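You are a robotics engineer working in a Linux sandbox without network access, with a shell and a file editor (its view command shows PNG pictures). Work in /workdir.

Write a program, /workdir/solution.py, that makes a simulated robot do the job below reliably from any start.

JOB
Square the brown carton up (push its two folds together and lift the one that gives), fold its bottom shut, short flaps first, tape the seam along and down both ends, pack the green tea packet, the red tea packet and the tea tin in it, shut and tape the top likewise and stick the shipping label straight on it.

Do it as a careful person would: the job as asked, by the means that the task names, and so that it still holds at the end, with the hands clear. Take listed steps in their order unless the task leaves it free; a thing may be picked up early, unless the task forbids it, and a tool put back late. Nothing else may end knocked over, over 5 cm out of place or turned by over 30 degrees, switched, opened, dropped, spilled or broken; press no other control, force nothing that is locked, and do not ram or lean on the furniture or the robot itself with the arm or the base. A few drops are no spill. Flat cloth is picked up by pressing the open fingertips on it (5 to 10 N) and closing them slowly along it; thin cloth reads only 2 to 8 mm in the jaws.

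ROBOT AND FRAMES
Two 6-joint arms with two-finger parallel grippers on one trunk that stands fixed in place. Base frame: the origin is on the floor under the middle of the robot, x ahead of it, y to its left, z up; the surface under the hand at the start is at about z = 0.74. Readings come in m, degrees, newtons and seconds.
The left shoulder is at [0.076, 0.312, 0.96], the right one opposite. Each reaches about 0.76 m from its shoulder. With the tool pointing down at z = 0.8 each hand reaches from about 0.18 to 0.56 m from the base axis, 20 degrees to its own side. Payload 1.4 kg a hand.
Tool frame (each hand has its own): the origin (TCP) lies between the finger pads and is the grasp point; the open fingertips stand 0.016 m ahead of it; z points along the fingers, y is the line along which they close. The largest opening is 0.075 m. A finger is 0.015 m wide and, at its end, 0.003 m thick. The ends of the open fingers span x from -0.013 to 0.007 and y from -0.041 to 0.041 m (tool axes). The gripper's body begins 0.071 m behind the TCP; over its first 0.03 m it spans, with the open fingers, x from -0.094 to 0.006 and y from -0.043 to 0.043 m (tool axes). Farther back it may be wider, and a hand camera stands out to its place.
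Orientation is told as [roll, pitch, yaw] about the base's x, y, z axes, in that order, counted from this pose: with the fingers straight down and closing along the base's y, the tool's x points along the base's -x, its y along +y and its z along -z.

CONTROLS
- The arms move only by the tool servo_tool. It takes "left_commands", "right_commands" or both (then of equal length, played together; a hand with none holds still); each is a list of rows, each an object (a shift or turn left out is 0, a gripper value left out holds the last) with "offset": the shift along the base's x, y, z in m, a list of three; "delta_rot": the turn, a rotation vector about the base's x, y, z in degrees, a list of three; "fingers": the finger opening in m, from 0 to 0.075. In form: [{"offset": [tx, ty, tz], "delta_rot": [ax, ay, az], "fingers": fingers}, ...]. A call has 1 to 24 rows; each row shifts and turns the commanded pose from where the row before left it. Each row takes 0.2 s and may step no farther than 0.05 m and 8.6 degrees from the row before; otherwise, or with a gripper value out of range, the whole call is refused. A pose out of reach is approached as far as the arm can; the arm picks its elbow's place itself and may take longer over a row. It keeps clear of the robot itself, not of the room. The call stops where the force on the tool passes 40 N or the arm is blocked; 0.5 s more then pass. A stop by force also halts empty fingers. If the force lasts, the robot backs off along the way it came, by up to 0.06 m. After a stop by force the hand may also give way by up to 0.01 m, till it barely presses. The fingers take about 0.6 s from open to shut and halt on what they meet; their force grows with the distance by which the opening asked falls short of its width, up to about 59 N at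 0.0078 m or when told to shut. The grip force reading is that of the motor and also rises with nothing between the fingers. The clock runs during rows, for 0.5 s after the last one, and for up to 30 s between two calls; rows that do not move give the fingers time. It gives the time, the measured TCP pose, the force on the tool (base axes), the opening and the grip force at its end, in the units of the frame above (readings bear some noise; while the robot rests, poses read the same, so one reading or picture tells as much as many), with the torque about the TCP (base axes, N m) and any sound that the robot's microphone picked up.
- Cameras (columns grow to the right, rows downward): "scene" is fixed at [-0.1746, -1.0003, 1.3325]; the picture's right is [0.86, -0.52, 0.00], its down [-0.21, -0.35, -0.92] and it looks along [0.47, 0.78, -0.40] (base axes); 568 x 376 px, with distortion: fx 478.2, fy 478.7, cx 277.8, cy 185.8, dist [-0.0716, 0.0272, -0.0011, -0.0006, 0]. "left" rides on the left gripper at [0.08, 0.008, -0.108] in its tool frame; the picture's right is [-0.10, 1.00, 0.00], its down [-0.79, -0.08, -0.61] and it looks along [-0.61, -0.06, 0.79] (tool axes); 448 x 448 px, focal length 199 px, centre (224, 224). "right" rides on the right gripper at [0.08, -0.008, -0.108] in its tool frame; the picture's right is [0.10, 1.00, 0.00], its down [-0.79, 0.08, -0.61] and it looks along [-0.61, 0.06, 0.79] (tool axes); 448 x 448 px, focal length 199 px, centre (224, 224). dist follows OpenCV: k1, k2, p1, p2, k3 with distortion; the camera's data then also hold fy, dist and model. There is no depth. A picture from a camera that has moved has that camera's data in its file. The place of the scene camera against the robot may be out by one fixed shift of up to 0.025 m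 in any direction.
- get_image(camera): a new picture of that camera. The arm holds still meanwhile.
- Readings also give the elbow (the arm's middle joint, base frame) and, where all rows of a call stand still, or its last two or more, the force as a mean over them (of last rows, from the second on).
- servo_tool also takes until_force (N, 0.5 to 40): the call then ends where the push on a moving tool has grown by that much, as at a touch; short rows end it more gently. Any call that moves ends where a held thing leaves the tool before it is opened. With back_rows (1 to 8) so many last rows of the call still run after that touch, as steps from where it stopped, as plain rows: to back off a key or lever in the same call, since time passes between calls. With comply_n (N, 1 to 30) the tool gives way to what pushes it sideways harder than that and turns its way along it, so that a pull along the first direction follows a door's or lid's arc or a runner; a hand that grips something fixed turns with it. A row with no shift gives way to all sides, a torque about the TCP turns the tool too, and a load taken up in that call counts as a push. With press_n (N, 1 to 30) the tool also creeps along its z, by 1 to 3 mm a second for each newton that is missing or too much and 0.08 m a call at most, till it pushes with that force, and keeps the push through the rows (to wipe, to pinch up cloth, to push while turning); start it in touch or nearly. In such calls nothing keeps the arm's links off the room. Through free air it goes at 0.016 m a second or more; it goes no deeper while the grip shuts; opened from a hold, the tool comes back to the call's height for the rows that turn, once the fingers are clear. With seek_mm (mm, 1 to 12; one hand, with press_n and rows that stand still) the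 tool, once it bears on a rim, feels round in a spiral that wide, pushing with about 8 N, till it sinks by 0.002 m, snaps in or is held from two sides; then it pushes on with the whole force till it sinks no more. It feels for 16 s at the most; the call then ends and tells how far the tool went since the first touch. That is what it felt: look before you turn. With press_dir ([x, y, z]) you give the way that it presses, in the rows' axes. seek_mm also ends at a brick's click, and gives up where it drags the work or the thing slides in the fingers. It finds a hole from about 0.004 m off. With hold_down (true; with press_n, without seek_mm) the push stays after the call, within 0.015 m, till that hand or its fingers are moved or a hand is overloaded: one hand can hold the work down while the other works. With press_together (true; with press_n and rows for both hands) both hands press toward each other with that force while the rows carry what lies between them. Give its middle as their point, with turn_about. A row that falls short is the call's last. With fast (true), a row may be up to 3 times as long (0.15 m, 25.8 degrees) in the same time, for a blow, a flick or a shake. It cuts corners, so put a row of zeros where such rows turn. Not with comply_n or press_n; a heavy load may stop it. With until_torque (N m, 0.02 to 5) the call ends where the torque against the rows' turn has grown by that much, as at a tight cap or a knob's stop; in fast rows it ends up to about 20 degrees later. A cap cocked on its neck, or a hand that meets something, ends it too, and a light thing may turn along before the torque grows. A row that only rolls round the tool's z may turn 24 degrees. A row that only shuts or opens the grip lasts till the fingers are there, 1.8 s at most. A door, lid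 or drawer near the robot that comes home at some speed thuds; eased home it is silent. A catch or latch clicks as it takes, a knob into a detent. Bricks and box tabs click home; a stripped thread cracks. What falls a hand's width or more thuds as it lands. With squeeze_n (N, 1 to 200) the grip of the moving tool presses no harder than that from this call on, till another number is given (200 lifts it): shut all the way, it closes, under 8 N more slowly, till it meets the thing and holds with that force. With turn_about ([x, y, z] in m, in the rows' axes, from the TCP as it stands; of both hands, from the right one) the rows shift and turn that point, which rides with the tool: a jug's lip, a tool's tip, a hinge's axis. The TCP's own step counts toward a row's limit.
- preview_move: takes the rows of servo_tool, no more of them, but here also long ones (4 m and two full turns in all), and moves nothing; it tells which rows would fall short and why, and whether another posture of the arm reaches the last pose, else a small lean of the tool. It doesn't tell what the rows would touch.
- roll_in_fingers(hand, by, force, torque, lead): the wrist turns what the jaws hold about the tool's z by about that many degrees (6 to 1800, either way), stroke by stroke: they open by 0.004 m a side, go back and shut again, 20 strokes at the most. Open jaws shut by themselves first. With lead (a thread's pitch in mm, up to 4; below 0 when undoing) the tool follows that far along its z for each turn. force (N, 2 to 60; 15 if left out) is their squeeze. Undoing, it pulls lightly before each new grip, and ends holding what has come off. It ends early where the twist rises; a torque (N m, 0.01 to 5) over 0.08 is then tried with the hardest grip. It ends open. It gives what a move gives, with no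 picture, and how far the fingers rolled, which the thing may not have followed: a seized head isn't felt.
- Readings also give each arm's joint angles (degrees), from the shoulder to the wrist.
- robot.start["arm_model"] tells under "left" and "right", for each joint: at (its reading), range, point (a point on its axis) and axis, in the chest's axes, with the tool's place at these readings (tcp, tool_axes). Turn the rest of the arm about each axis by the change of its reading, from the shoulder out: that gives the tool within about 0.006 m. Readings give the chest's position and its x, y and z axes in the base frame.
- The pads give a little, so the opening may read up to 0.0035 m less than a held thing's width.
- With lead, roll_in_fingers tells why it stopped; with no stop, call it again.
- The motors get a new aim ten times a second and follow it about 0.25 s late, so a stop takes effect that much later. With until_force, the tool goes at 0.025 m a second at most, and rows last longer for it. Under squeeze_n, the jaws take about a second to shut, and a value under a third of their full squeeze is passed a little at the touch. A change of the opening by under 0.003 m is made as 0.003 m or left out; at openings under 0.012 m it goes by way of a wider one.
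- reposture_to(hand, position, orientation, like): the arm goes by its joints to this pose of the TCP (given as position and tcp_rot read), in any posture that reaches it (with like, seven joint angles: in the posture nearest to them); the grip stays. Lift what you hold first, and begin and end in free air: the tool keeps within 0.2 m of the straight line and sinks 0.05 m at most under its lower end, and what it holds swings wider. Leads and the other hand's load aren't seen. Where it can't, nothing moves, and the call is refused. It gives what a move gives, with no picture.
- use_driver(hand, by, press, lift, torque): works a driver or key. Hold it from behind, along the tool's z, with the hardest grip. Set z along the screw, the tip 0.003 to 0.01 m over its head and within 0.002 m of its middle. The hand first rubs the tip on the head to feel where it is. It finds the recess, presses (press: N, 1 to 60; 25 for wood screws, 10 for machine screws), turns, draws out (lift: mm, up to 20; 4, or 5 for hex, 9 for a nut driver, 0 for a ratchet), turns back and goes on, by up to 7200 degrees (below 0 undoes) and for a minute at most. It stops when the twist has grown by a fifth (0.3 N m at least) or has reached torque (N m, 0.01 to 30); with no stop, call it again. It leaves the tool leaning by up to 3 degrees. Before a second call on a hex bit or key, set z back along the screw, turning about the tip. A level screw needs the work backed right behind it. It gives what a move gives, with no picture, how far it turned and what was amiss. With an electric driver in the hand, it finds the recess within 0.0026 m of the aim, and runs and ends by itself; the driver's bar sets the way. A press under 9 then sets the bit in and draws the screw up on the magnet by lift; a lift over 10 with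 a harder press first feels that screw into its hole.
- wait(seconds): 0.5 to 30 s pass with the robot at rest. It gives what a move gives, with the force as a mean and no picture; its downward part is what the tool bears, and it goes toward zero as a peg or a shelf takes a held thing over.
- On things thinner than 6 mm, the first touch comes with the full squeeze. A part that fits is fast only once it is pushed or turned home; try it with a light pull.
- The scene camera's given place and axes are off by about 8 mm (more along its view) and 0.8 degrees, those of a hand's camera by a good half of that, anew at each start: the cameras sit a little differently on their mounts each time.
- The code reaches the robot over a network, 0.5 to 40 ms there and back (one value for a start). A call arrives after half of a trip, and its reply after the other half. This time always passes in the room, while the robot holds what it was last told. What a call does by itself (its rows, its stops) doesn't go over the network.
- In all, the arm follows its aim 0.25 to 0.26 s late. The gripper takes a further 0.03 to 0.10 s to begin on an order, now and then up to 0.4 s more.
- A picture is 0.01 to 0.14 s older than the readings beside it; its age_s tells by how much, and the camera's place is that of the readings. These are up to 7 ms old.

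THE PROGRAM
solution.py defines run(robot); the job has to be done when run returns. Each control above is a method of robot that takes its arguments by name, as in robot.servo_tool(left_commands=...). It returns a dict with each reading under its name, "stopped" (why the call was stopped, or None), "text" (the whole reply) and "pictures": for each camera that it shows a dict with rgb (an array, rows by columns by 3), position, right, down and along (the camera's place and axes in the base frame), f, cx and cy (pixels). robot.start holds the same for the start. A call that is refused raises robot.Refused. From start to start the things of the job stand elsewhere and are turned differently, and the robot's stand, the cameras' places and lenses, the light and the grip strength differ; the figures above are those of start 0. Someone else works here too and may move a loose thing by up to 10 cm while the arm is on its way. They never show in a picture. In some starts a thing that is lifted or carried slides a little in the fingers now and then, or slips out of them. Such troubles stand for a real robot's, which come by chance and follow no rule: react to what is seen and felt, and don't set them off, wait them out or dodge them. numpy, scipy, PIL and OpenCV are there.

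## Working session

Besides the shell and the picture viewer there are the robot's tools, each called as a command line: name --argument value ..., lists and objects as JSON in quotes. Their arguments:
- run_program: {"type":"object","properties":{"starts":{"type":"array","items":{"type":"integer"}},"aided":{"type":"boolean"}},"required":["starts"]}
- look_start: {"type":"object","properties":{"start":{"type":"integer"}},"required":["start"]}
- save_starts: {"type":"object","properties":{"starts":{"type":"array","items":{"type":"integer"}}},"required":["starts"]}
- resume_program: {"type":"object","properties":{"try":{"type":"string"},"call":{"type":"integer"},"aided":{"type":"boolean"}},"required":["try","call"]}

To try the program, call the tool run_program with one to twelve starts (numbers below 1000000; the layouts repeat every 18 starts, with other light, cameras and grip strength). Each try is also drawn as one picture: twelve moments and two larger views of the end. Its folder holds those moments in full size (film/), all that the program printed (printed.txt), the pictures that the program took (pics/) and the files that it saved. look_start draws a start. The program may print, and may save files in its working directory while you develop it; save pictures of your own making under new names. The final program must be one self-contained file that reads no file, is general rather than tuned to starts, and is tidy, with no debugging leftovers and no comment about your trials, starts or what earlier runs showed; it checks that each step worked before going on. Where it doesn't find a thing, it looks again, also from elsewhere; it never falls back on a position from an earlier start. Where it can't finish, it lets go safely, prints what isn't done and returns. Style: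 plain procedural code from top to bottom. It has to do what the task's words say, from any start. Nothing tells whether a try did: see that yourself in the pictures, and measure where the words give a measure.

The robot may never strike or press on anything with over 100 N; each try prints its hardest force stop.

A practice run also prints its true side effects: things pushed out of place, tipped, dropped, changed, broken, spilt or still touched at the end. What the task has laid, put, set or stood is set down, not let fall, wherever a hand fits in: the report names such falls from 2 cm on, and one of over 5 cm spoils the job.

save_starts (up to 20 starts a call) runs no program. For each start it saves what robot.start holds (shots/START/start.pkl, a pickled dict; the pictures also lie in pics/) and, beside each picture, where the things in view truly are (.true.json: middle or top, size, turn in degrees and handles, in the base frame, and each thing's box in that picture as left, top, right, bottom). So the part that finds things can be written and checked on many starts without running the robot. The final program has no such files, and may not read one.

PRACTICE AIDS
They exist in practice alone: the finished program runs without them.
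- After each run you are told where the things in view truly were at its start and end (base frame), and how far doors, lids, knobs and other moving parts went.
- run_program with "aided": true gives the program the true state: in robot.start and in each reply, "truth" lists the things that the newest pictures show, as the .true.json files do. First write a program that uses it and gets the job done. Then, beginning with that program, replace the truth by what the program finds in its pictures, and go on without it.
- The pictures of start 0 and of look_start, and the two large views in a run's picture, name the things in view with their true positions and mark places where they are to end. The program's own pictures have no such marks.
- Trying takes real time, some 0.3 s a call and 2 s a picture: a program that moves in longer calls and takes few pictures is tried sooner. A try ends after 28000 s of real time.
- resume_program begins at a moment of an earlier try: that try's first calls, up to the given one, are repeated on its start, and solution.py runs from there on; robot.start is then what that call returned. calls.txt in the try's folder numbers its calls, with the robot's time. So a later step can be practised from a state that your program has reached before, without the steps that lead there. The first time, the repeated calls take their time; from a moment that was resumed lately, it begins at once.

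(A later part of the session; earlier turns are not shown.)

```bash
cd /workdir; for n in 54 57 58 59 62 55 56 60 61 63 67; do echo $n $(grep -h "taped" runs/072_start$n/notes.txt | awk '{print $NF}' | tr '\n' ' '); done; grep -n "^def taped_share" -A62 src/8a_tape.py | cut -d- -f2- | cut -c1-175
```

```text
54 1.00 1.00 1.00
57 1.00 1.00 0.10 1.00 1.00 1.00 1.00 0.97 1.00
58 0.96 0.32 0.10 0.96 0.53 1.00 0.94 0.77 1.00
59 0.96 0.16 1.00 0.96 0.05 1.00 0.93 0.24 1.00
62 1.00 0.18 1.00 1.00 0.35 1.00 1.00 0.10 1.00
55 1.00 1.00 1.00 0.98 1.00 1.00
56 1.00 1.00 1.00 1.00 1.00 1.00
60 1.00 0.67 1.00 1.00 1.00 1.00
61 1.00 1.00 1.00 1.00 1.00 1.00
63 1.00 1.00 1.00 0.98 0.76 1.00
67 0.98 0.71 1.00 0.92 0.53 1.00
210:def taped_share(points, aside):
    """The share of the points in sight that differ in colour from the card beside them."""
    taped = np.zeros(0)
    for view in S.views:
        depth = cv2.cvtColor(cv2.blur(view.rgb.astype(np.float32), (3, 3)), cv2.COLOR_RGB2HSV)[..., 1]
        for shift in (aside, -aside):
            sight = in_sight(view, points, all_solids()) & in_sight(view, points + shift, all_solids())
            contrast = np.abs(pixel(depth, project(view, points)) - pixel(depth, project(view, points + shift)))
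            taped = np.r_[taped, contrast[sight] > 0.08]
    return (taped.sum() + 2) / (len(taped) + 2)


def check_seam():
    """Looks whether the flaps stay shut and the tape lies on the seam and down both ends."""
    centre, along, across = carton_axes()
    for hand in ("right", "left"):
        face(hand, centre + SIDES[hand] * 0.07 * along + 0.04 * Z, 0.3, slant=SIDES[hand] * along + Z)
    look("carton", flaps=upper_flaps()[:2])
    if S.things["carton"][upper_flaps()[:2]].min() < 75:
        raise Trouble("the tape does not hold the flaps")
    S.things["carton"][upper_flaps()] = 90
    centre, along, across = carton_axes()
    steps = np.linspace(-1, 1, 9)[:, None]
    stretches = [centre + 0.09 * steps * along + 0.055 * Z] + [centre + side * 0.11 * along + (0.03 + 0.01 * steps) * Z for side in (-1, 1)]
    if min(taped_share(points, 0.05 * across) for points in stretches) < 0.5:
        raise Trouble("a stretch of the seam or an end is bare")


def seal():
    if S.attempt:
        look("carton", flaps=upper_flaps()[:2])
    if not S.taped:
        if "right" not in S.carried:
            bring(S.taping_spot, TAPING_YAW)
            fetch_gun()
        tape_seam()
        S.taped = True
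    if "tape gun" in S.taken_from:
        if "right" not in S.carried:
            fetch_gun()
        set_down("right", S.taken_from["tape gun"])
    S.taped = False
    check_seam()
```

```bash
cd /workdir; ls; ls src dev; wc -l src/*; ls -d runs/* tries/* 2>/dev/null | tail -20
```

```text
dev
pics
runs
shots
solution.py
src
start0
dev:
__pycache__
all.sh
build.sh
col.py
d2.py
dry.py
e.py
f.sh
fake.py
job.py
kin.py
layouts_old.pkl
lf.sh
lg.sh
lib.py
main.py
main_062.py
main_064.py
main_067.py
main_072.py
mont.py
nt.sh
ortho.py
ov.py
probe.pkl
probe.py
s1.py
s2.py
s3.py
s4.py
s5.py
s6.py
see.py
spy.py
sv.py
sv2.py
vis.py
wrapper.py

src:
1_base.py
2_things.py
3_vision.py
4_motion.py
5_survey.py
6_square.py
7_fold.py
8a_tape.py
8b_pack.py
9_run.py
   221 src/1_base.py
   111 src/2_things.py
   317 src/3_vision.py
   349 src/4_motion.py
   216 src/5_survey.py
   193 src/6_square.py
   218 src/7_fold.py
   254 src/8a_tape.py
   179 src/8b_pack.py
    40 src/9_run.py
  2098 total
runs/064_start52
runs/064_start53
runs/065_start48
runs/066_start48
runs/067_start48
runs/069_start38
runs/070_start38
runs/071_start38
runs/072_start54
runs/072_start55
runs/072_start56
runs/072_start57
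runs/072_start58
runs/072_start59
runs/072_start60
runs/072_start61
runs/072_start62
runs/072_start63
runs/072_start67
runs/072_start70
```

```bash
cd /workdir; cat src/8a_tape.py
```

```text
# ---------------------------------------------------------------- taking and setting down

def gripping(tip, axes):
    """The tool of a hand whose fingertips and axes are these, in the axes of the thing it holds."""
    return FINGERTIP - axes.T @ tip, axes.T


def over(state, rise=0, opening=None, press=0):
    return Aim(state[:3] + rise * Z, axes_of(state), -press * Z, opening)


def hold(hand, name, squeeze, sag=0):
    """Shuts the fingers on a thing, whose axes are the hand's working axes."""
    grip(hand, 0, squeeze_n=squeeze)
    if abs(grip(hand, 0) - GRIPPED[name]) > 0.005:
        grip(hand, GRIPPED[name] + 0.022, squeeze_n=200)
        raise Trouble(f"the fingers missed the {name}")
    point, frame = S.tool[hand]
    rims = outline(SHAPES[name])[0][::5]
    rims[:, 2] -= sag * (rims[:, 0] - rims[:, 0].min())
    S.carried[hand], S.load[hand] = name, np.c_[point + rims @ frame.T, np.full(len(rims), 0.004)]
    S.opening[hand] = GRIPPED[name]
    S.taken_from.setdefault(name, S.things[name].copy())


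def let_go(hand, opening, state):
    del S.taken_from[S.carried[hand]]
    S.things[S.carried[hand]] = state * [1, 1, 1, 0, 0, 1]
    forget_load(hand)
    grip(hand, opening, squeeze_n=200)


def take(hand, name, tool, leeway, squeeze, yaw=0, goals=()):
    """Grips a thing from above, so that it can be set down at the goals.

    With a yaw it takes a thing that looks the same when turned by that much."""
    def plan():
        state, opening = S.things[name] + yaw * np.eye(6)[YAW], min(GRIPPED[name] + 0.035, 0.07)
        return ([{hand: over(state, rise, opening)} for rise in (0.1, 0.04, 0)]
                + [{hand: over(goal, rise)} for goal in goals for rise in (0.07, 0)])

    _, near, down, *_ = approach(plan, {hand: leeway}, name, {hand: tool})
    move(near)
    settle(hand)
    creep(hand, down[hand])
    hold(hand, name, squeeze)


def set_down(hand, state):
    """Sets what a hand carries down in this state, and lifts the open hand off it."""
    name = S.carried[hand]
    board = "gun board" if name == "tape gun" else "tea board"
    _, near, down = approach(lambda: [{hand: over(state, rise)} for rise in (0.09, 0.03, 0)], {hand: []}, board, within=0.01)
    move(near, step=0.012)
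    settle(hand)
    creep(hand, down[hand]._replace(force=-2.5 * Z), 0.016, 0.018)
    let_go(hand, min(GRIPPED[name] + 0.035, 0.068), state)
    move({hand: shifted(hand, 0.09 * Z)})


# ---------------------------------------------------------------- taping

HANDLE = np.array([-0.185, 0.036, -0.0205])
TO_SHIFT = gripping(HANDLE, pointing(25, 0, 0))
TO_TAPE = gripping(HANDLE, pointing(22, 0, 180))
TAPING_YAW = 122


def gun_change(angle, pull):
    """The change of the tape gun's state when it is turned about its middle and pulled toward the arm."""
    state = S.things["tape gun"]
    middle = axes_of(state) @ [-0.12, 0.048, 0]
    return np.r_[middle - turn(angle * Z) @ middle + pull * unit((FEET["right"] - state[:3] - middle) * [1, 1, 0]), 0, 0, angle]


def shift_gun(change):
    take("right", "tape gun", TO_SHIFT, [8 * Y], 200, goals=[S.things["tape gun"] + change])
    start = S.things["tape gun"].copy()
    move(*[dict(right=over(start + share * change, 0.012)) for share in (0, 0.25, 0.5, 0.75, 1)], step=0.008)
    move(dict(right=over(start + change, press=2)), step=0.005)
    S.gun_shift += start + change - S.taken_from["tape gun"]
    let_go("right", 0.056, start + change)
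    move(dict(right=shifted("right", 0.07 * Z)))


def fetch_gun():
    """Takes the tape gun. Where the wrist can't turn far enough for that, it shifts the gun first."""
    def cost(angle, pull):
        moments = [dict(right=over(S.things["tape gun"] + gun_change(angle, pull), rise, 0.056)) for rise in (0, 0.1)]
        return adapt(moments, {"right": []}, {"right": TO_TAPE}, ["tape gun"])[0] + angle / 20 + 30 * pull

    for _ in range(3):
        look("tape gun", within=0.008)
        best = min(((angle, pull) for angle in range(0, 75, 5) for pull in (0, 0.03, 0.06, 0.09)), key=lambda choice: cost(*choice))
        if cost(0, 0) < cost(*best) + 6:
            take("right", "tape gun", TO_TAPE, [2 * Y], 200)
            move(dict(right=shifted("right", 0.1 * Z)), step=0.012)
            return
        shift_gun(gun_change(*best))
    raise Trouble("the tape gun can't be taken")


def lay_gun_as_it_was():
    if np.abs(S.gun_shift).max() > 0.01:
        shift_gun(-S.gun_shift)
        look("tape gun")


def rolling(place, height, tilt, push=0, press=0):
    """The gun's roller is in the seam's plane, so far along and above the carton's middle."""
    centre, along, across = carton_axes()
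    axes = np.array([swing(-along, -Z, tilt), swing(Z, -along, tilt), -across]).T
    return Aim(centre + place * along + height * Z, axes, push * along - press * Z)


def straddling(rise, press=0):
    """Each finger of the open left hand holds a long flap down."""
    centre, along, _ = carton_axes()
    return Aim(centre + 0.065 * along + (0.054 + rise) * Z, pointing(45, heading(-along), 0), -press * Z, OPEN)


def pinning(rise, press=0):
    """The shut left fingertips hold the carton down beside the tape's way."""
    centre, along, across = carton_axes()
    return Aim(centre + 0.06 * along + 0.056 * across + (0.054 + rise) * Z, pointing(52, heading(along) + 131, -70), -press * Z, 0)


# The roller's way: place, height, the gun's tilt, the push along the carton and the push down.
UP_THE_END = [(-0.12, 0, 85, 2), (-0.12, 0, 85, 5), (-0.12, 0.02, 85, 5.5), (-0.12, 0.04, 85, 4.5)]
FIRST_HALF = [(-0.12, 0.054, 82, 2), (-0.118, 0.064, 85), (-0.105, 0.064, 82, 0, 3)] + [(place, 0.064, 75, 0, 7) for place in (-0.08, -0.05, -0.02)]
SECOND_HALF = [(0.01, 0.064, 65, 0, 7), (0.04, 0.064, 55, 0, 7), (0.07, 0.064, 45, 0, 7), (0.095, 0.064, 40, 0, 7),
               (0.106, 0.064, 37, 0, 3), (0.117, 0.06, 35)]
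OVER_THE_EDGE = (0.122, 0.045, 35)
DOWN_THE_END = [(0.118, 0.042, 35, -2.5), (0.118, 0.033, 34, -4.5), (0.118, 0.02, 32, -4.5), (0.118, 0.01, 31, -4.5)]
CUTTING = [(0.118, 0.003, tilt, -4) for tilt in (31, 39, 47, 54, 59)]
AWAY = [(0.14, 0.003, 59), (0.175, 0.025, 58), (0.18, 0.06, 58), (0.18, 0.11, 58)]


def roll_tape(way, bearing):
    for stage in way:
        move(dict(right=rolling(*stage)), step=0.007)
        trim(["right"], 0.7, bearing)


def note_end_wall():
    """Notes the carton where the roller feels its end, if it has slid."""
    along = carton_axes()[1]
    slid = (where("right")[0] - S.aim["right"].point) @ along
    S.things["carton"][:3] += along * (slid - np.clip(slid, -0.006, 0.006))


def roll_over_edge():
    """Leads the roller on till it sinks beyond the carton's far edge."""
    for _ in range(8):
        move(dict(right=rolling(*OVER_THE_EDGE)), step=0.007)
        if where("right")[0][2] < S.aim["right"].point[2] + 0.006:
            return
        S.things["carton"][:3] += 0.006 * carton_axes()[1]
    raise Trouble("the roller does not find the carton's far end")


def tape_seam():
    """Holds the long flaps down and runs the tape up one end, along the seam and down the other end."""
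    def first_plan():
        shut = with_flaps(upper_flaps(), 90)
        return ([dict(right=rolling(-0.2, 0.12, 60), left=straddling(0.1))]
                + [dict(right=rolling(*stage), left=straddling(0), carton=shut) for stage in (UP_THE_END[0], FIRST_HALF[-1])])

    approach(first_plan, {"right": [], "left": [5 * X, 12 * Y, 8 * Z]})
    along = carton_axes()[1]
    move(dict(left=straddling(0.05)))
    settle("left")
    for rise, press in ((0.02, 4), (0, 8), (0, 11 if S.things["carton"][ROLL] == 180 else 15)):
        move(dict(left=straddling(rise, press)), step=0.01)
        trim(["left"], 0.7, Z)
    S.things["carton"][upper_flaps()] = 90

    move(dict(right=rolling(-0.2, 0.05, 80)), dict(right=rolling(-0.15, 0, 85)), step=0.015)
    settle("right")
    S.heard = ""
    roll_tape(UP_THE_END, along)
    note_end_wall()
    roll_tape(FIRST_HALF[:1], along)
    roll_tape(FIRST_HALF[1:], Z)
    if "rip" not in S.heard:
        raise Trouble("the tape did not take")

    move(dict(left=straddling(0.02)), dict(left=shifted("left", 0.02 * along + 0.06 * Z, opening=0)), step=0.012)
    way = (SECOND_HALF + DOWN_THE_END + CUTTING)[::2] + AWAY
    turn_hands([dict(left=pinning(0.05))] + [dict(left=pinning(0), right=rolling(*stage)) for stage in way], {"left": ANY_WAY, "right": []})
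    travel(dict(left=pinning(0.05)))
    move(dict(left=pinning(0.02)))
    settle("left")
    move(dict(left=pinning(0, 12)), step=0.01)
    roll_tape(SECOND_HALF, Z)
    roll_over_edge()
    S.heard = ""
    roll_tape(DOWN_THE_END, along)
    for stage in CUTTING:
        if "snap" not in S.heard:
            roll_tape([stage], along)
    move(*[dict(right=rolling(*stage)) for stage in AWAY], step=0.008)
    if "snap" not in S.heard:
        raise Trouble("the tape was not cut")
    move(dict(left=pinning(0.03)), step=0.012)
    withdraw(["left"], 0.06)
    park("left")


def taped_share(points, aside):
    """The share of the points in sight that differ in colour from the card beside them."""
    taped = np.zeros(0)
    for view in S.views:
        depth = cv2.cvtColor(cv2.blur(view.rgb.astype(np.float32), (3, 3)), cv2.COLOR_RGB2HSV)[..., 1]
        for shift in (aside, -aside):
            sight = in_sight(view, points, all_solids()) & in_sight(view, points + shift, all_solids())
            contrast = np.abs(pixel(depth, project(view, points)) - pixel(depth, project(view, points + shift)))
            taped = np.r_[taped, contrast[sight] > 0.08]
    return (taped.sum() + 2) / (len(taped) + 2)


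def check_seam():
    """Looks whether the flaps stay shut and the tape lies on the seam and down both ends."""
    centre, along, across = carton_axes()
    for hand in ("right", "left"):
        face(hand, centre + SIDES[hand] * 0.07 * along + 0.04 * Z, 0.3, slant=SIDES[hand] * along + Z)
    look("carton", flaps=upper_flaps()[:2])
    if S.things["carton"][upper_flaps()[:2]].min() < 75:
        raise Trouble("the tape does not hold the flaps")
    S.things["carton"][upper_flaps()] = 90
    centre, along, across = carton_axes()
    steps = np.linspace(-1, 1, 9)[:, None]
    stretches = [centre + 0.09 * steps * along + 0.055 * Z] + [centre + side * 0.11 * along + (0.03 + 0.01 * steps) * Z for side in (-1, 1)]
    if min(taped_share(points, 0.05 * across) for points in stretches) < 0.5:
        raise Trouble("a stretch of the seam or an end is bare")


def seal():
    if S.attempt:
        look("carton", flaps=upper_flaps()[:2])
    if not S.taped:
        if "right" not in S.carried:
            bring(S.taping_spot, TAPING_YAW)
            fetch_gun()
        tape_seam()
        S.taped = True
    if "tape gun" in S.taken_from:
        if "right" not in S.carried:
            fetch_gun()
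        set_down("right", S.taken_from["tape gun"])
    S.taped = False
    check_seam()
```

```bash
cd /workdir; ls runs/072_start62 | head -60; ls runs/072_start62/pics | tail -30; cat runs/072_start62/printed.txt | tail -20; tail -40 runs/072_start62/notes.txt
```

```text
calls.txt
film
film.png
log.txt
look_103.pkl
look_136.pkl
look_140.pkl
look_146.pkl
look_164.pkl
look_168.pkl
look_175.pkl
look_196.pkl
look_203.pkl
look_247.pkl
look_252.pkl
look_258.pkl
look_274.pkl
look_278.pkl
look_281.pkl
look_286.pkl
look_303.pkl
look_309.pkl
look_323.pkl
look_373.pkl
look_387.pkl
look_391.pkl
look_395.pkl
look_399.pkl
look_404.pkl
look_421.pkl
look_47.pkl
look_470.pkl
look_484.pkl
look_488.pkl
look_492.pkl
look_496.pkl
look_501.pkl
look_518.pkl
look_53.pkl
look_569.pkl
look_583.pkl
look_64.pkl
look_70.pkl
look_96.pkl
notes.txt
pics
printed.txt
solution.py
state_108.8_44_1.pkl
state_166.5_97_2.pkl
state_272.4_137_3.pkl
state_311.3_169_4.pkl
state_359.0_197_5.pkl
state_434.1_248_6.pkl
525_scene.json
525_scene.png
526_left.json
526_left.png
527_right.json
527_right.png
530_scene.json
530_scene.png
531_left.json
531_left.png
532_right.json
532_right.png
547_scene.json
547_scene.png
548_left.json
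548_left.png
549_right.json
549_right.png
600_scene.json
600_scene.png
601_right.json
601_right.png
613_scene.json
613_scene.png
614_left.json
614_left.png
615_right.json
615_right.png
616_scene.json
616_scene.png
Could not tape the bottom: a stretch of the seam or an end is bare.
Could not tape the bottom: a stretch of the seam or an end is bare.
Could not tape the bottom: a stretch of the seam or an end is bare.
[451 691s]   HEARD rip
[455 694s]   HEARD rip
[457 696s]   HEARD rip
[460 699s]   HEARD rip
[461 700s]   HEARD snap
[470 724s]   look gun board 1.1 sr 0.84 (488 -508 738) r0 p0 y1.3 TRUE ? cpu0
[470 724s]   grip tape gun [182.  27.  66.] (621 -501 846) r1 p5 y25.9 TRUE (481 -507 860) y25.0 t5 h[ 404. -562.  867.]
[477 732s]   let go at (629 -504 777) r0 p0 y25.8
[484 740s]   look carton 0.5 slr 0.39 (428 -242 865) r180 p0 y124.2 w89.0 [93 92 90 90|0 0 0 0] TRUE (431 -232 866) r180 p0 y125.1 w88.8 [90 90 90 90|1 nan nan 0] cpu1
[484 740s]   taped 1.00
[484 740s]   taped 0.35
[484 740s]   taped 1.00
[484 740s] PRINT Could not tape the bottom: a stretch of the seam or an end is bare.
[488 743s]   look carton 0.5 slr 0.42 (425 -237 865) r180 p0 y124.3 w88.7 [92 92 90 90|0 0 0 0] TRUE (431 -232 866) r180 p0 y125.1 w88.8 [90 90 90 90|1 nan nan 0] cpu1
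[492 745s]   look carton 0.5 slr 0.41 (425 -237 865) r180 p0 y124.3 w88.8 [92 92 90 90|0 0 0 0] TRUE (431 -232 866) r180 p0 y125.1 w88.8 [90 90 90 90|1 nan nan 0] cpu1
[496 747s]   look tape gun 1.0 slr 0.53 (627 -501 777) r0 p0 y26.8 TRUE (486 -511 777) y25.0 t0 h[ 408. -566.  777.] cpu1
[501 751s]   look tape gun 0.8 slr 0.46 (626 -503 775) r0 p0 y25.5 TRUE (486 -511 777) y25.0 t0 h[ 408. -566.  777.] cpu1
[518 777s]   look carton 1.1 slr 0.44 (428 -242 865) r180 p0 y124.2 w88.5 [92 92 90 90|0 0 0 0] TRUE (430 -232 866) r180 p-0 y125.1 w88.8 [90 90 90 nan|1 0 -0 nan] cpu1
[518 777s]   grip tape gun [182.  29.  65.] (516 -404 966) r83 p61 y-64.9 TRUE (517 -374 1114) y-61.0 t87 h[ 489. -326. 1191.]
[531 791s]   HEARD rip
[533 794s]   HEARD rip
[537 798s]   HEARD rip
[538 799s]   HEARD rip
[539 801s]   HEARD rip
[547 814s]   HEARD rip
[548 816s]   HEARD rip
[549 817s]   HEARD rip
[550 819s]   HEARD rip
[556 824s]   HEARD rip
[560 828s]   HEARD snap
[569 852s]   look gun board 1.1 sr 0.86 (488 -508 738) r0 p0 y1.5 TRUE ? cpu0
[569 852s]   grip tape gun [181.  28.  68.] (617 -501 848) r-1 p4 y25.7 TRUE (476 -507 857) y25.0 t4 h[ 399. -562.  864.]
[576 860s]   let go at (626 -503 775) r0 p0 y25.5
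[583 869s]   look carton 0.5 slr 0.42 (430 -249 865) r180 p0 y123.9 w88.8 [96 93 90 90|0 0 0 0] TRUE (436 -241 866) r180 p0 y125.3 w88.8 [90 90 90 90|1 nan nan 0] cpu1
[583 869s]   taped 1.00
[583 869s]   taped 0.10
[583 869s]   taped 1.00
[583 869s] PRINT Could not tape the bottom: a stretch of the seam or an end is bare.
[583 869s] FAILED
[584 869s] end (436 -241 866) r180 p0 y125.3 w88.8 [90 90 90 90|1 nan nan 0]
```

```bash
cd /workdir; cat src/3_vision.py; cat dev/spy.py
```

```text
# ---------------------------------------------------------------- pictures

def camera_pose(view, calibration):
    errors = calibration[SLOTS[view.camera]]
    if view.camera == "scene":
        return view.given[0] + errors[:3], turn(errors[3:]) @ view.given[1]
    _, tcp, axes = arm(view.camera, view.joints, errors)
    place, frame = S.mount[view.camera]
    return tcp + axes @ (place + errors[11:14]), axes @ turn(errors[14:]) @ frame


def place_camera(view):
    """Sets a picture's eye and axes from the calibration and the picture's own small error."""
    eye, axes = camera_pose(view, S.calibration)
    view.eye, view.axes = eye + view.error[:3], turn(view.error[3:]) @ axes


def camera_slopes(view):
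    """How the camera's place and turn change with the calibration."""
    eye, axes = camera_pose(view, S.calibration)
    slopes = np.zeros((6, 40))
    for k in range(40)[SLOTS[view.camera]]:
        moved, turned = camera_pose(view, S.calibration + 1e-4 * np.eye(40)[k])
        slopes[:, k] = np.r_[moved - eye, turn_between(axes, turned)] / 1e-4
    return slopes


def project(view, points):
    local = (points - view.eye) @ view.axes
    depth = np.maximum(local[..., 2], 0.01)
    x, y, lens = local[..., 0] / depth, local[..., 1] / depth, view.lens
    if lens.get("dist") is not None:
        k1, k2, p1, p2, k3 = lens["dist"]
        square = np.minimum(x * x + y * y, 2)
        scale = 1 + square * (k1 + square * (k2 + square * k3))
        x, y = (x * scale + 2 * p1 * x * y + p2 * (square + 2 * x * x), y * scale + p1 * (square + 2 * y * y) + 2 * p2 * x * y)
    return np.stack([lens["f"] * x + lens["cx"] - 0.5, lens.get("fy", lens["f"]) * y + lens["cy"] - 0.5], -1)


def pixel(image, places, *layer):
    x = np.clip(places[..., 0] + 0.5, 0, image.shape[1] - 1).astype(int)
    y = np.clip(places[..., 1] + 0.5, 0, image.shape[0] - 1).astype(int)
    return image[(y, x) + layer]


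def mask_robot(view):
    """Marks the part of a picture that shows neither arm."""
    free = np.zeros(view.rgb.shape[:2], np.uint8)
    free[4:-4, 4:-4] = 1
    for hand, (joints, opening) in view.arms.items():
        if hand == view.camera:
            _, tcp, axes = arm(hand, joints)
            finger = np.array([(0.009, -0.002, 0.019), (0.009, 0.006, 0.019), (-0.011, -0.002, 0.019), (0.012, 0.026, -0.052),
                               (0.012, 0.026, -0.07), (0.012, -0.002, -0.07), (-0.07, -0.002, -0.07)]) + opening / 2 * Y
            for side in (-1, 1):
                cv2.fillConvexPoly(free, cv2.convexHull(project(view, tcp + finger * [1, side, 1] @ axes.T).astype(np.int32)), 0)
            continue
        balls = arm_balls(hand, joints, opening)
        balls = np.vstack([balls[:len(hand_balls(0))], balls[-11:], [np.r_[FEET[hand] - k * Z, 0.05] for k in (-0.03, 0.02, 0.08)]])
        for ball, place in zip(balls, project(view, balls[:, :3])):
            depth = (ball[:3] - view.eye) @ view.axes[:, 2]
            if depth > 0.04:
                cv2.circle(free, (int(place[0]), int(place[1])), int(view.lens["f"] * (ball[3] + 0.006) / depth), 0, -1)
    view.free = free > 0


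def make_view(camera, picture):
    rgb = picture["rgb"] if camera == "scene" else picture["rgb"][:290]
    shade = np.log(cv2.GaussianBlur(rgb.astype(np.float32), (0, 0), 0.7) + 12)
    grey = shade.mean(2, keepdims=True)
    axes = Rotation.from_matrix(np.array([picture[k] for k in ("right", "down", "along")]).T).as_matrix()
    view = SimpleNamespace(camera=camera, rgb=rgb, lens=picture, given=(np.array(picture["position"]), axes),
                           shade=0.7 * grey + 2 * (shade - grey), error=np.zeros(6), maps={},
                           arms={hand: (read_joints(hand), S.reply[hand + "_finger_gap"]) for hand in SIDES})
    if camera != "scene":
        tcp, tool = reading(camera)
        place, frame = S.mount.setdefault(camera, (tool.T @ (view.given[0] - tcp), tool.T @ axes))
        view.joints = solve(camera, view.given[0] - axes @ frame.T @ place, axes @ frame.T, NOMINAL)[0]
    place_camera(view)
    mask_robot(view)
    return view


def snap(camera):
    return make_view(camera, S.robot.get_image(camera=camera)["pictures"][camera])


def in_field(hand, points):
    """Whether a hand's camera points at one of these points."""
    eye, axes = camera_pose(SimpleNamespace(camera=hand, joints=read_joints(hand)), S.calibration)
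    x, y, z = ((points - eye) @ axes).T
    return np.any((np.abs(x) < 1.2 * z) & (y > -1.2 * z) & (y < 0.4 * z))


def ramp(value, low, high):
    return np.clip((value - low) / (high - low), 0, 1)


def colour_map(view, colour):
    """How well each pixel fits a colour, from 0 to 1."""
    if colour not in view.maps:
        hue, depth, light = cv2.split(cv2.cvtColor(cv2.blur(view.rgb.astype(np.float32) / 255, (3, 3)), cv2.COLOR_RGB2HSV))
        if colour == "black":
            fits = ramp(light, 0.45, 0.3) * ramp(depth, 0.6, 0.45)
        elif colour == "white":
            fits = ramp(light, 0.45, 0.65) * ramp(depth, 0.25, 0.15)
        else:
            middle, width, least = {"card": (32, 12, 0.3), "tape": (30, 12, 0.6), "yellow": (53, 10, 0.42),
                                    "red": (0, 14, 0.35), "green": (130, 35, 0.3)}[colour]
            fits = ramp(np.abs(wrap(hue - middle)), width + 4, width - 4) * ramp(depth, least - 0.08, least + 0.08) * ramp(light, 0.1, 0.2)
        view.maps[colour] = fits.astype(np.float16)
    return view.maps[colour]


def edge_map(view, blur):
    """How near each pixel is to an edge, from 0 to 255, for eight directions of the edge."""
    if blur not in view.maps:
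        across, down = (cv2.Sobel(view.shade, cv2.CV_32F, k, 1 - k, scale=0.25) for k in (1, 0))
        rise = [np.linalg.norm(swing(down, -across, 22.5 * k), axis=2).astype(np.float32) for k in range(8)]
        reach = np.ones((int(blur) // 2 * 2 + 1,) * 2, np.uint8)
        edges = [(255 * ramp(rise[k] - 2 * rise[k - 4], 0.03, 0.13)).astype(np.uint8) for k in range(8)]
        view.maps[blur] = np.dstack([cv2.GaussianBlur(cv2.dilate(edge, reach), (0, 0), blur / 2) for edge in edges])
    return view.maps[blur]


def normals(view, points, directions):
    places = project(view, points)
    return places, unit((project(view, points + 0.001 * directions) - places)[..., ::-1] * [-1, 1] + 1e-9)


def edge_steps(view, places, normal, reach):
    """The picture's contrast along each normal, at every half pixel within reach."""
    steps = np.arange(-reach - 1, reach + 1.1, 0.5)
    line = places[:, None] + steps[:, None] * normal[:, None]
    shade = sum(cv2.remap(view.shade, (line + k * normal[:, None, ::-1] * [1, -1]).astype(np.float32), None,
                          cv2.INTER_LINEAR, borderMode=cv2.BORDER_REPLICATE) for k in (-1.5, 0, 1.5)) / 3
    return steps[2:-2], np.linalg.norm(shade[:, 4:] - shade[:, :-4], axis=2)


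def match_edges(view, points, directions, reach):
    """The pixels from each point to the picture's edge, their weights, and pixels per m moved."""
    places, normal = normals(view, points, directions)
    steps, contrast = edge_steps(view, places, normal, reach + 1)
    before, middle, after = contrast[:, :-2], contrast[:, 1:-1], contrast[:, 2:]
    merit = (middle >= before) * (middle > after) * np.minimum(middle, 0.25) * np.exp(-1.4 * (steps[1:-1] / reach) ** 2)
    best = np.arange(len(points)), merit.argmax(1)
    miss = steps[1:-1][best[1]] + np.clip((after - before)[best] / ((2 * middle - before - after)[best] + 1e-9), -1, 1) / 4
    weight = ramp(middle[best], 0.04, 0.12) * (merit[best] > 0) / (1 + (miss / (0.35 * reach)) ** 2)
    slopes = np.stack([((project(view, points + 1e-4 * axis) - places) * normal).sum(1) / 1e-4 for axis in EYE], 1)
    return miss, weight, slopes


def in_sight(view, points, solids):
    sight = pixel(view.free, project(view, points))
    sight[sight] = ~hidden(view.eye, points[sight], solids + ROBOT_BODY)
    return sight


# ---------------------------------------------------------------- finding things

def features(view, solids, blockers, most=120):
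    """The edge points that a picture should show, and points inside the solids by colour."""
    points, directions = outline(solids)
    shown = np.flatnonzero(~hidden(view.eye, points, solids + blockers))
    shown = shown[::len(shown) // most + 1]
    patches = {}
    for s in solids:
        if s.colour:
            inner = s.centre + (rim(s.half, s.round)[:, :3] * 0.75) @ s.axes.T
            patches[s.colour] = np.vstack([patches.get(s.colour, inner[:0]), inner[~hidden(view.eye, inner, blockers + [b for b in solids if b.colour != s.colour])]])
    return points[shown], directions[shown], {colour: p[::len(p) * 3 // most + 1] for colour, p in patches.items() if len(p)}


def evidence(view, feature, pivot, moves, blur):
    """How well a picture bears each move (shift and turn about a pivot) of the features out."""
    points, directions, patches = feature
    turns = np.swapaxes(turn(moves[:, 3:]), 1, 2).astype(np.float32)
    shifts = (pivot + moves[:, None, :3]).astype(np.float32)
    places, normal = normals(view, (points - pivot) @ turns + shifts, directions @ turns)
    direction = np.round(heading(normal) / 22.5 - 4).astype(int) % 8
    score = ((pixel(edge_map(view, blur), places, direction) / 255 - 0.25) * pixel(view.free, places)).sum(1) / max(len(points), 40)
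    for colour, inner in patches.items():
        places = project(view, (inner - pivot) @ turns + shifts)
        score += ((pixel(colour_map(view, colour), places) - 0.45) * pixel(view.free, places)).sum(1) / max(len(inner), 15) / len(patches)
    return score


def anneal(score, moves, fine):
    """The best move: tries the given ones, then ever closer round the best of them."""
    random = np.random.default_rng(0)
    for blur, scale, keep in ((8, 4, 24), (6, 2, 12), (4, 1, 6), (2, 0.5, 3), (2, 0, 1)):
        scores = np.concatenate([score(part, blur) for part in np.array_split(moves, len(moves) // 500 + 1)])
        best = moves[np.argsort(-scores)[:keep]]
        moves = np.vstack([best, np.repeat(best, 12 + 120 // keep, 0) + scale * fine * random.normal(size=(keep * (12 + 120 // keep), 6))])
    return best[0], scores.max()


def search(views, name, reach, twist):
    """Looks for a thing on the table, within a reach and a turn of where it is thought to be."""
    state = S.things[name]
    blockers = all_solids([name]) + ROBOT_BODY if np.max(reach) < 0.05 else []
    shown = [(view, features(view, solids_of(name), blockers)) for view in views]
    moves = np.random.default_rng(0).uniform(-1, 1, (int(300 + 12000 * np.max(reach)), 6)) * np.r_[reach * np.ones(2), 0, 0, 0, twist]
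    moves[0] = 0
    move, score = anneal(lambda moves, blur: sum(evidence(view, feature, state[:3], moves, blur) for view, feature in shown),
                         moves, np.array([0.0025, 0.0025, 0, 0, 0, min(twist / 4, 2)]))
    state[:6] += move
    return score


def align(view, slack=0):
    """Turns and shifts a picture's camera till the known things fit; they may be off by `slack`."""
    view.error = np.zeros(6)
    place_camera(view)
    slopes = camera_slopes(view)
    spread = slopes @ np.linalg.inv(S.information) @ slopes.T + np.diag(PICTURE_DOUBT ** 2 + [slack ** 2, slack ** 2, 0, 0, 0, 0])
    shown = [features(view, solids_of(name), all_solids([name]), 70) for name in S.things]
    moves = np.random.default_rng(0).multivariate_normal(np.zeros(6), spread, 1500)
    view.error = -anneal(lambda moves, blur: sum(evidence(view, feature, view.eye, moves, blur) for feature in shown),
                         moves, np.minimum(np.sqrt(np.diag(spread)) / 4, [0.0015] * 3 + [0.3] * 3))[0]
    place_camera(view)
    mask_robot(view)


PICTURE_DOUBT = np.array([0.0012] * 3 + [0.22] * 3)


def fit(views, doubts, reaches=(4, 3, 3, 2, 2), learn=False):
    """Fits things to the pictures' edges; `doubts` tells how far off each one's state may be.

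    Gives for each thing the share of its edges that was found and how unsure its state stays.
    With `learn` the calibration keeps what the pictures tell about it."""
    free = [(name, k) for name, doubt in doubts.items() for k in np.flatnonzero(doubt)]
    first = 40 + len(free)
    size = first + 6 * len(views)
    calibration = S.calibration.copy()
    for view in views:
        eye, axes = camera_pose(view, calibration)
        view.error = np.r_[view.eye - eye, turn_between(axes, view.axes)]
    offset = np.r_[np.zeros(first), np.concatenate([view.error for view in views])]
    slopes = [camera_slopes(view) for view in views]
    for reach in reaches:
        doubt = [[doubts[name][k] for name, k in free]]
        for view in views:
            stray = np.sqrt(1 + np.mean((view.error / PICTURE_DOUBT) ** 2) / 2)
            doubt.append(PICTURE_DOUBT * (0.1 if view.camera == "scene" else stray))
        normal = np.diag(np.r_[np.zeros(40), np.concatenate(doubt) ** -2.0])
        normal[:40, :40] = S.information
        pull = -normal @ offset
        solids, found = all_solids(), {}
        for view in views:
            place_camera(view)
        for name in doubts:
            points, directions = outline(solids_of(name))
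            columns = [40 + i for i, (owner, _) in enumerate(free) if owner == name]
            motion = np.zeros((len(points), 3, len(columns)))
            for i, k in enumerate(np.flatnonzero(doubts[name])):
                nudged = S.things[name] + 1e-4 * np.eye(len(S.things[name]))[k]
                motion[:, :, i] = (outline(solids_of(name, nudged))[0] - points) / 1e-4
            weights = [np.zeros(5)]
            for i, view in enumerate(views):
                sight = in_sight(view, points, solids)
                if sight.any():
                    miss, weight, slope = match_edges(view, points[sight], directions[sight], reach)
                    camera = -np.hstack([slope, np.radians(np.cross(points[sight] - view.eye, slope))])
                    rows = np.hstack([camera @ slopes[i], np.einsum("ni,nik->nk", slope, motion[sight]), camera])
                    used = np.r_[0:40, columns, first + 6 * i:first + 6 * i + 6].astype(int)
                    normal[np.ix_(used, used)] += rows.T @ (weight[:, None] * rows)
                    pull[used] += rows.T @ (weight * miss)
                    weights.append(weight)
            found[name] = np.concatenate(weights).mean()
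        step = np.linalg.solve(normal, pull)
        offset += step
        S.calibration = calibration + offset[:40]
        for (name, k), change in zip(free, step[40:]):
            S.things[name][k] += change
        for view, error in zip(views, offset[first:].reshape(-1, 6)):
            view.error = error
    for view in views:
        place_camera(view)
    spread = np.linalg.inv(normal)
    unsure = {name: np.zeros(len(doubt)) for name, doubt in doubts.items()}
    for i, (name, k) in enumerate(free):
        unsure[name][k] = np.sqrt(spread[40 + i, 40 + i])
    if learn:
        S.information = np.linalg.inv(spread[:40, :40] + np.diag((0.02 * CALIBRATION_DOUBT) ** 2))
    else:
        S.calibration = calibration
    return found, unsure


def calibrate_mount(hand, views):
    """Finds how a hand's camera sits from the edges of its own fingers."""
    lines = np.array([[(7, 2.6, 16), (8.5, 6.4, -12.1)], [(8.5, 6.4, -12.1), (9.8, 22.5, -53.5)], [(-7.2, 0, 13.3), (-33.1, 0, -24.4)]]) / 1000
    share = np.linspace(0.1, 0.9, 16)[:, None, None]
    finger = (lines[:, 0] + share * (lines[:, 1] - lines[:, 0])).reshape(-1, 3) + views[0].arms[hand][1] / 2 * Y
    points = np.vstack([finger, finger * [1, -1, 1]])
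    directions = np.tile(unit(lines[:, 1] - lines[:, 0]), (32, 1)) * np.repeat([[1, 1, 1], [1, -1, 1]], 48, 0)
    slots = slice(SLOTS[hand].start + 11, SLOTS[hand].stop)
    errors, prior = np.zeros(6), np.diag(CALIBRATION_DOUBT[slots] ** -2)
    for reach in (40, 15, 4, 3, 2, 2):
        eye, axes = S.mount[hand][0] + errors[:3], turn(errors[3:]) @ S.mount[hand][1]
        views = [SimpleNamespace(shade=view.shade, lens=view.lens, eye=eye, axes=axes) for view in views]
        matches = [match_edges(view, points, directions, reach) for view in views]
        rows = -np.hstack([matches[0][2], np.radians(np.cross(points - eye, matches[0][2]))])
        if reach > 4:
            contrast = np.mean([np.minimum(edge_steps(view, *normals(view, points, directions), reach)[1], 0.4) for view in views], 0)
            shifts = np.random.default_rng(0).normal(size=(6000, 3)) * reach * 0.00016
            steps = np.clip(2 * (shifts @ rows[:, :3].T + reach) + 0.5, 0, 4 * reach).astype(int)
            errors[:3] += shifts[cv2.blur(contrast, (9, 1))[np.arange(len(points)), steps].mean(1).argmax()]
        else:
            normal = prior + np.mean([rows.T @ (weight[:, None] * rows) for _, weight, _ in matches], 0)
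            errors += np.linalg.solve(normal, np.mean([rows.T @ (weight * miss) for miss, weight, _ in matches], 0) - prior @ errors)
    S.calibration[slots] = errors
    S.information[slots, slots] = np.linalg.inv(np.linalg.inv(normal) + np.diag([0.0006 ** 2] * 3 + [0.2 ** 2] * 3))


"""dev wrapper: logs calls and truth"""
import sys,pickle,time,json,glob,os,traceback,numpy as np; sys.path.insert(0,'/workdir/dev')
import main as M
from main import *
np.set_printoptions(precision=4,suppress=True,linewidth=220)
def body_points(th):
    t=np.radians(th); d=0.15*np.array([-np.cos(t),np.sin(t),0]); A=np.array([.105,0,0]); B=-A; U=np.array([0,0,1.])
    mids=dict(front=0*A,right=B+d/2,back=d,left=A+d/2); out={}
    nrm=dict(front=-Y,back=Y,right=np.array([-np.sin(t),-np.cos(t),0]),left=np.array([np.sin(t),np.cos(t),0]))
    for k,m in mids.items():
        out[(k+' wall' if k!='front' else 'brown carton','centre')]=m+0.0017*nrm[k]
        hz=0.0505 if k in('front','back') else 0.047
        out[(k+' top flap','pivot')]=m+0.0017*nrm[k]+hz*U; out[(k+' bottom flap','pivot')]=m+0.0017*nrm[k]-hz*U
    out[('right wall','pivot')]=B; out[('back wall','pivot')]=B+d; out[('left wall','pivot')]=A+d
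    return out
def true_carton(T):
    try:
        th=T['left wall']['now'] if 'left wall' in T else T['right wall']['now'] if 'right wall' in T else 180-T['back wall']['now']
        B=body_points(th); ks=[k for k in B if k[0] in T]
        P=np.array([B[k] for k in ks]); Q=np.array([T[k[0]][k[1]] for k in ks])
        R=Rotation.align_vectors(Q-Q.mean(0),P-P.mean(0))[0].as_matrix(); o=Q.mean(0)-R@P.mean(0)
        c=o+R@(B[('back wall','centre')]-[0,0.0017,0])/2
        fl=[T.get(f'{w} {e} flap',{}).get('now',np.nan) for e in ('bottom','top') for w in ('front','back','left','right')]
        return np.r_[c,Rotation.from_matrix(R).as_euler('xyz',degrees=True),th,fl]
    except Exception as e: return None
def fmt(s):
    if s is None: return '?'
    o='(%.0f %.0f %.0f) r%.0f p%.0f y%.1f'%(*(np.array(s[:3])*1000),s[3]%360 if s[3]%360<350 else s[3]%360-360,s[4],s[5])
    if len(s)>6: o+=' w%.1f ['%s[6]+' '.join('%.0f'%x for x in s[7:11])+'|'+' '.join('%.0f'%x for x in s[11:])+']'
    return o
NAMES={'tape gun':'red tape gun','label':'shipping label','feeder':'shipping label'}
class Spy:
    def __init__(s,robot):
        s.r=robot; s.start=robot.start; s.Refused=robot.Refused; s.truth={}; s.packets=[]; s.all={}; s.n=0; s.t=robot.start.get('t',0)
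        s.f=open('notes.txt','w',buffering=1); s.g=open('log.txt','w',buffering=1); s.take(robot.start)
    def take(s,r):
        if r.get('truth'):
            s.truth={t['name'].replace('brown carton ',''):t for t in r['truth']}; s.all.update(s.truth); s.packets=[t for t in r['truth'] if t['name']=='tea packet']
        if 't' in r: s.t=r['t']
        return r
    def note(s,*a): print(f'[{s.n} {s.t:.0f}s]',*a,file=s.f); print(f'[{s.n} {s.t:.0f}s] ##',*a,file=s.g)
    def true(s,name):
        if name=='carton': return fmt(true_carton(s.truth))
        t=s.truth.get(NAMES.get(name,name))
        if 'packet' in name and s.packets: t=min(s.packets,key=lambda t:np.linalg.norm(np.array(t['centre'])-S.things[name][:3]))
        if not t: return '?'
        return '(%.0f %.0f %.0f) y%s t%s'%(*(np.array(t['centre'])*1000),t.get('yaw'),t.get('tilt'))+(' h%s'%(np.array(t['handles'][0])*1000).round() if t.get('handles') else '')
    def __getattr__(s,k):
        def call(**kw):
            r=s.take(getattr(s.r,k)(**kw)); s.n+=1
            if r.get('stopped') and 'until_force' not in kw: s.note('  STOP',r['stopped'][:110])
            if 'out of reach' in r.get('text',''): s.note('  SHORT',[l for l in r['text'].split('\n') if 'out of reach' in l][0].replace('out of reach, approached as far as the arm can','')[:130])
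            if r.get('heard'): s.note('  HEARD',str(r['heard'])[:80])
            try:
                if k!='get_image':
                    old=S.reply; S.reply=r; fr=[f.name for f in traceback.extract_stack() if f.filename.endswith('main.py')]
                    o=[]
                    for h in SIDES:
                        if h+'_commands' in kw:
                            p,R=where(h); o.append('%s e=%s/%.0f F=%s g%.0f'%(h[0],((p-S.aim[h].point)*1000).round().astype(int),np.linalg.norm(turn_between(R,S.aim[h].axes)),np.round(r[h+'_contact_force']).astype(int),r[h+'_finger_gap']*1000))
                    S.reply=old
                    print(f'[{s.n} {s.t:.0f}s]','/'.join(x for x in fr if x not in ('do','play','send','run'))[-34:],*o,s.true('carton'),*[s.true(n) for n in S.carried.values()],file=s.g)
                else: print(f'[{s.n}] pic',kw['camera'],file=s.g)
            except Exception as e: print('log?',repr(e),file=s.g)
            return r
        return call
    def save(s,k):
        D={a:b for a,b in vars(S).items() if a not in('robot','reply','views')}
        pickle.dump(dict(S=D,k=k,n=s.n,all=s.all,p=np.r_[S.reply['left_position'],S.reply['right_position']]),open(f'state_{s.t:.1f}_{s.n}_{k}.pkl','wb'))
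def wrap_fn(name,after):
    f=getattr(M,name)
    def g(*a,**k):
        t=time.process_time(); r=f(*a,**k); after(r,time.process_time()-t,*a,**k); return r
    setattr(M,name,g)
def slim(v): return SimpleNamespace(**{k:x for k,x in vars(v).items() if k not in('shade','maps','free','lens')},lens={k:x for k,x in v.lens.items() if k!='rgb'})
def instrument(spy):
    f=M.measure
    def keep(views,*a,**k):
        pickle.dump(dict(S={a:b for a,b in vars(S).items() if a not in('robot','reply','views')},views=[slim(v) for v in views],a=a,k=k,truth=spy.truth),open(f'look_{spy.n}.pkl','wb'))
        return f(views,*a,**k)
    M.measure=keep
    wrap_fn('measure',lambda r,dt,views,name,*a,**k: spy.note('  look',name,'%.1f'%(r*1000),''.join(v.camera[0] for v in views),'%.2f'%S.found if hasattr(S,'found') else '',fmt(S.things[name]),'TRUE',spy.true(name),'cpu%.0f'%dt))
    wrap_fn('adapt',lambda r,dt,*a,**k: spy.note('  adapt %.1f'%r[0],'cpu%.0f'%dt) if r[0]>6 and 'turn_hands' in [f.name for f in traceback.extract_stack()] else None)
    wrap_fn('taped_share',lambda r,dt,*a: spy.note('  taped %.2f'%r))
    wrap_fn('measure_grip',lambda r,dt,views,hand: spy.note('  grip',S.carried[hand],(S.tool[hand][0]*1000).round(),fmt(S.things[S.carried[hand]]),'TRUE',spy.true(S.carried[hand])))
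    wrap_fn('fit',lambda r,dt,views,doubts,*a,**k: setattr(S,'found',min(r[0][n] for n in doubts if doubts[n][0]>0.005)) if any(d[0]>0.005 for d in doubts.values()) else None)
def instrument2(spy):
    f=M.trim
    def trim2(hands,*a,**k):
        fr=[x.name for x in traceback.extract_stack()]
        if 'creep' in fr and 'pack' in fr and 'take' not in fr and lag('right')>0.008:
            spy.note('  LAG',(joints_for('right',*S.aim['right'][:2])[0]-read_joints('right')).round(1),'q',read_joints('right').round(),'T',S.reply['right_wrist_torque'],'F',S.reply['right_contact_force'])
            spy.get_image(camera='scene'); spy.get_image(camera='right')
        return f(hands,*a,**k)
    M.trim=trim2
    wrap_fn('wait',lambda r,dt,s: spy.note('  swung',spy.true('carton')) if 'carry' in [x.name for x in traceback.extract_stack()][-4:] else None)
    wrap_fn('let_go',lambda r,dt,hand,op,state: spy.note('  let go at',fmt(state[:6])))
def go(robot,first=None,last=99):
    spy=Spy(robot); k0=0
    if spy.t>0:
        p=np.r_[robot.start['left_position'],robot.start['right_position']]; best=(9,None,None)
        for f in sorted(glob.glob('/workdir/runs/*/state_*.pkl')):
            if abs(float(os.path.basename(f).split('_')[1])-spy.t)<3:
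                D=pickle.load(open(f,'rb')); e=np.abs(D['p']-p).max()
                if e<=best[0]: best=(e,f,D)
        assert best[0]<0.004,best[:2]
        D=best[2]; vars(S).update(D['S']); S.robot,S.reply=spy,robot.start; vars(S).setdefault('taken_from',{}); vars(S).setdefault('taped',False); k0=D['k']; spy.n=D['n']; spy.all={**D['all'],**spy.all}; spy.note('resumed',best[1])
    else: begin(spy)
    instrument(spy); instrument2(spy)
    M.print=lambda *a:(spy.note('PRINT',*a),print(*a))
    for k,(name,step) in enumerate(STEPS):
        if k<(k0 if first is None else first) or k>last: continue
        spy.note('=== step',k,name)
        try: ok=do(name,step)
        except Exception: spy.note(traceback.format_exc()); raise
        if not ok: spy.note('FAILED'); break
        S.reply=spy.wait(seconds=0.5); spy.save(k+1)
    spy.get_image(camera='scene'); spy.note('end',spy.true('carton'))
```

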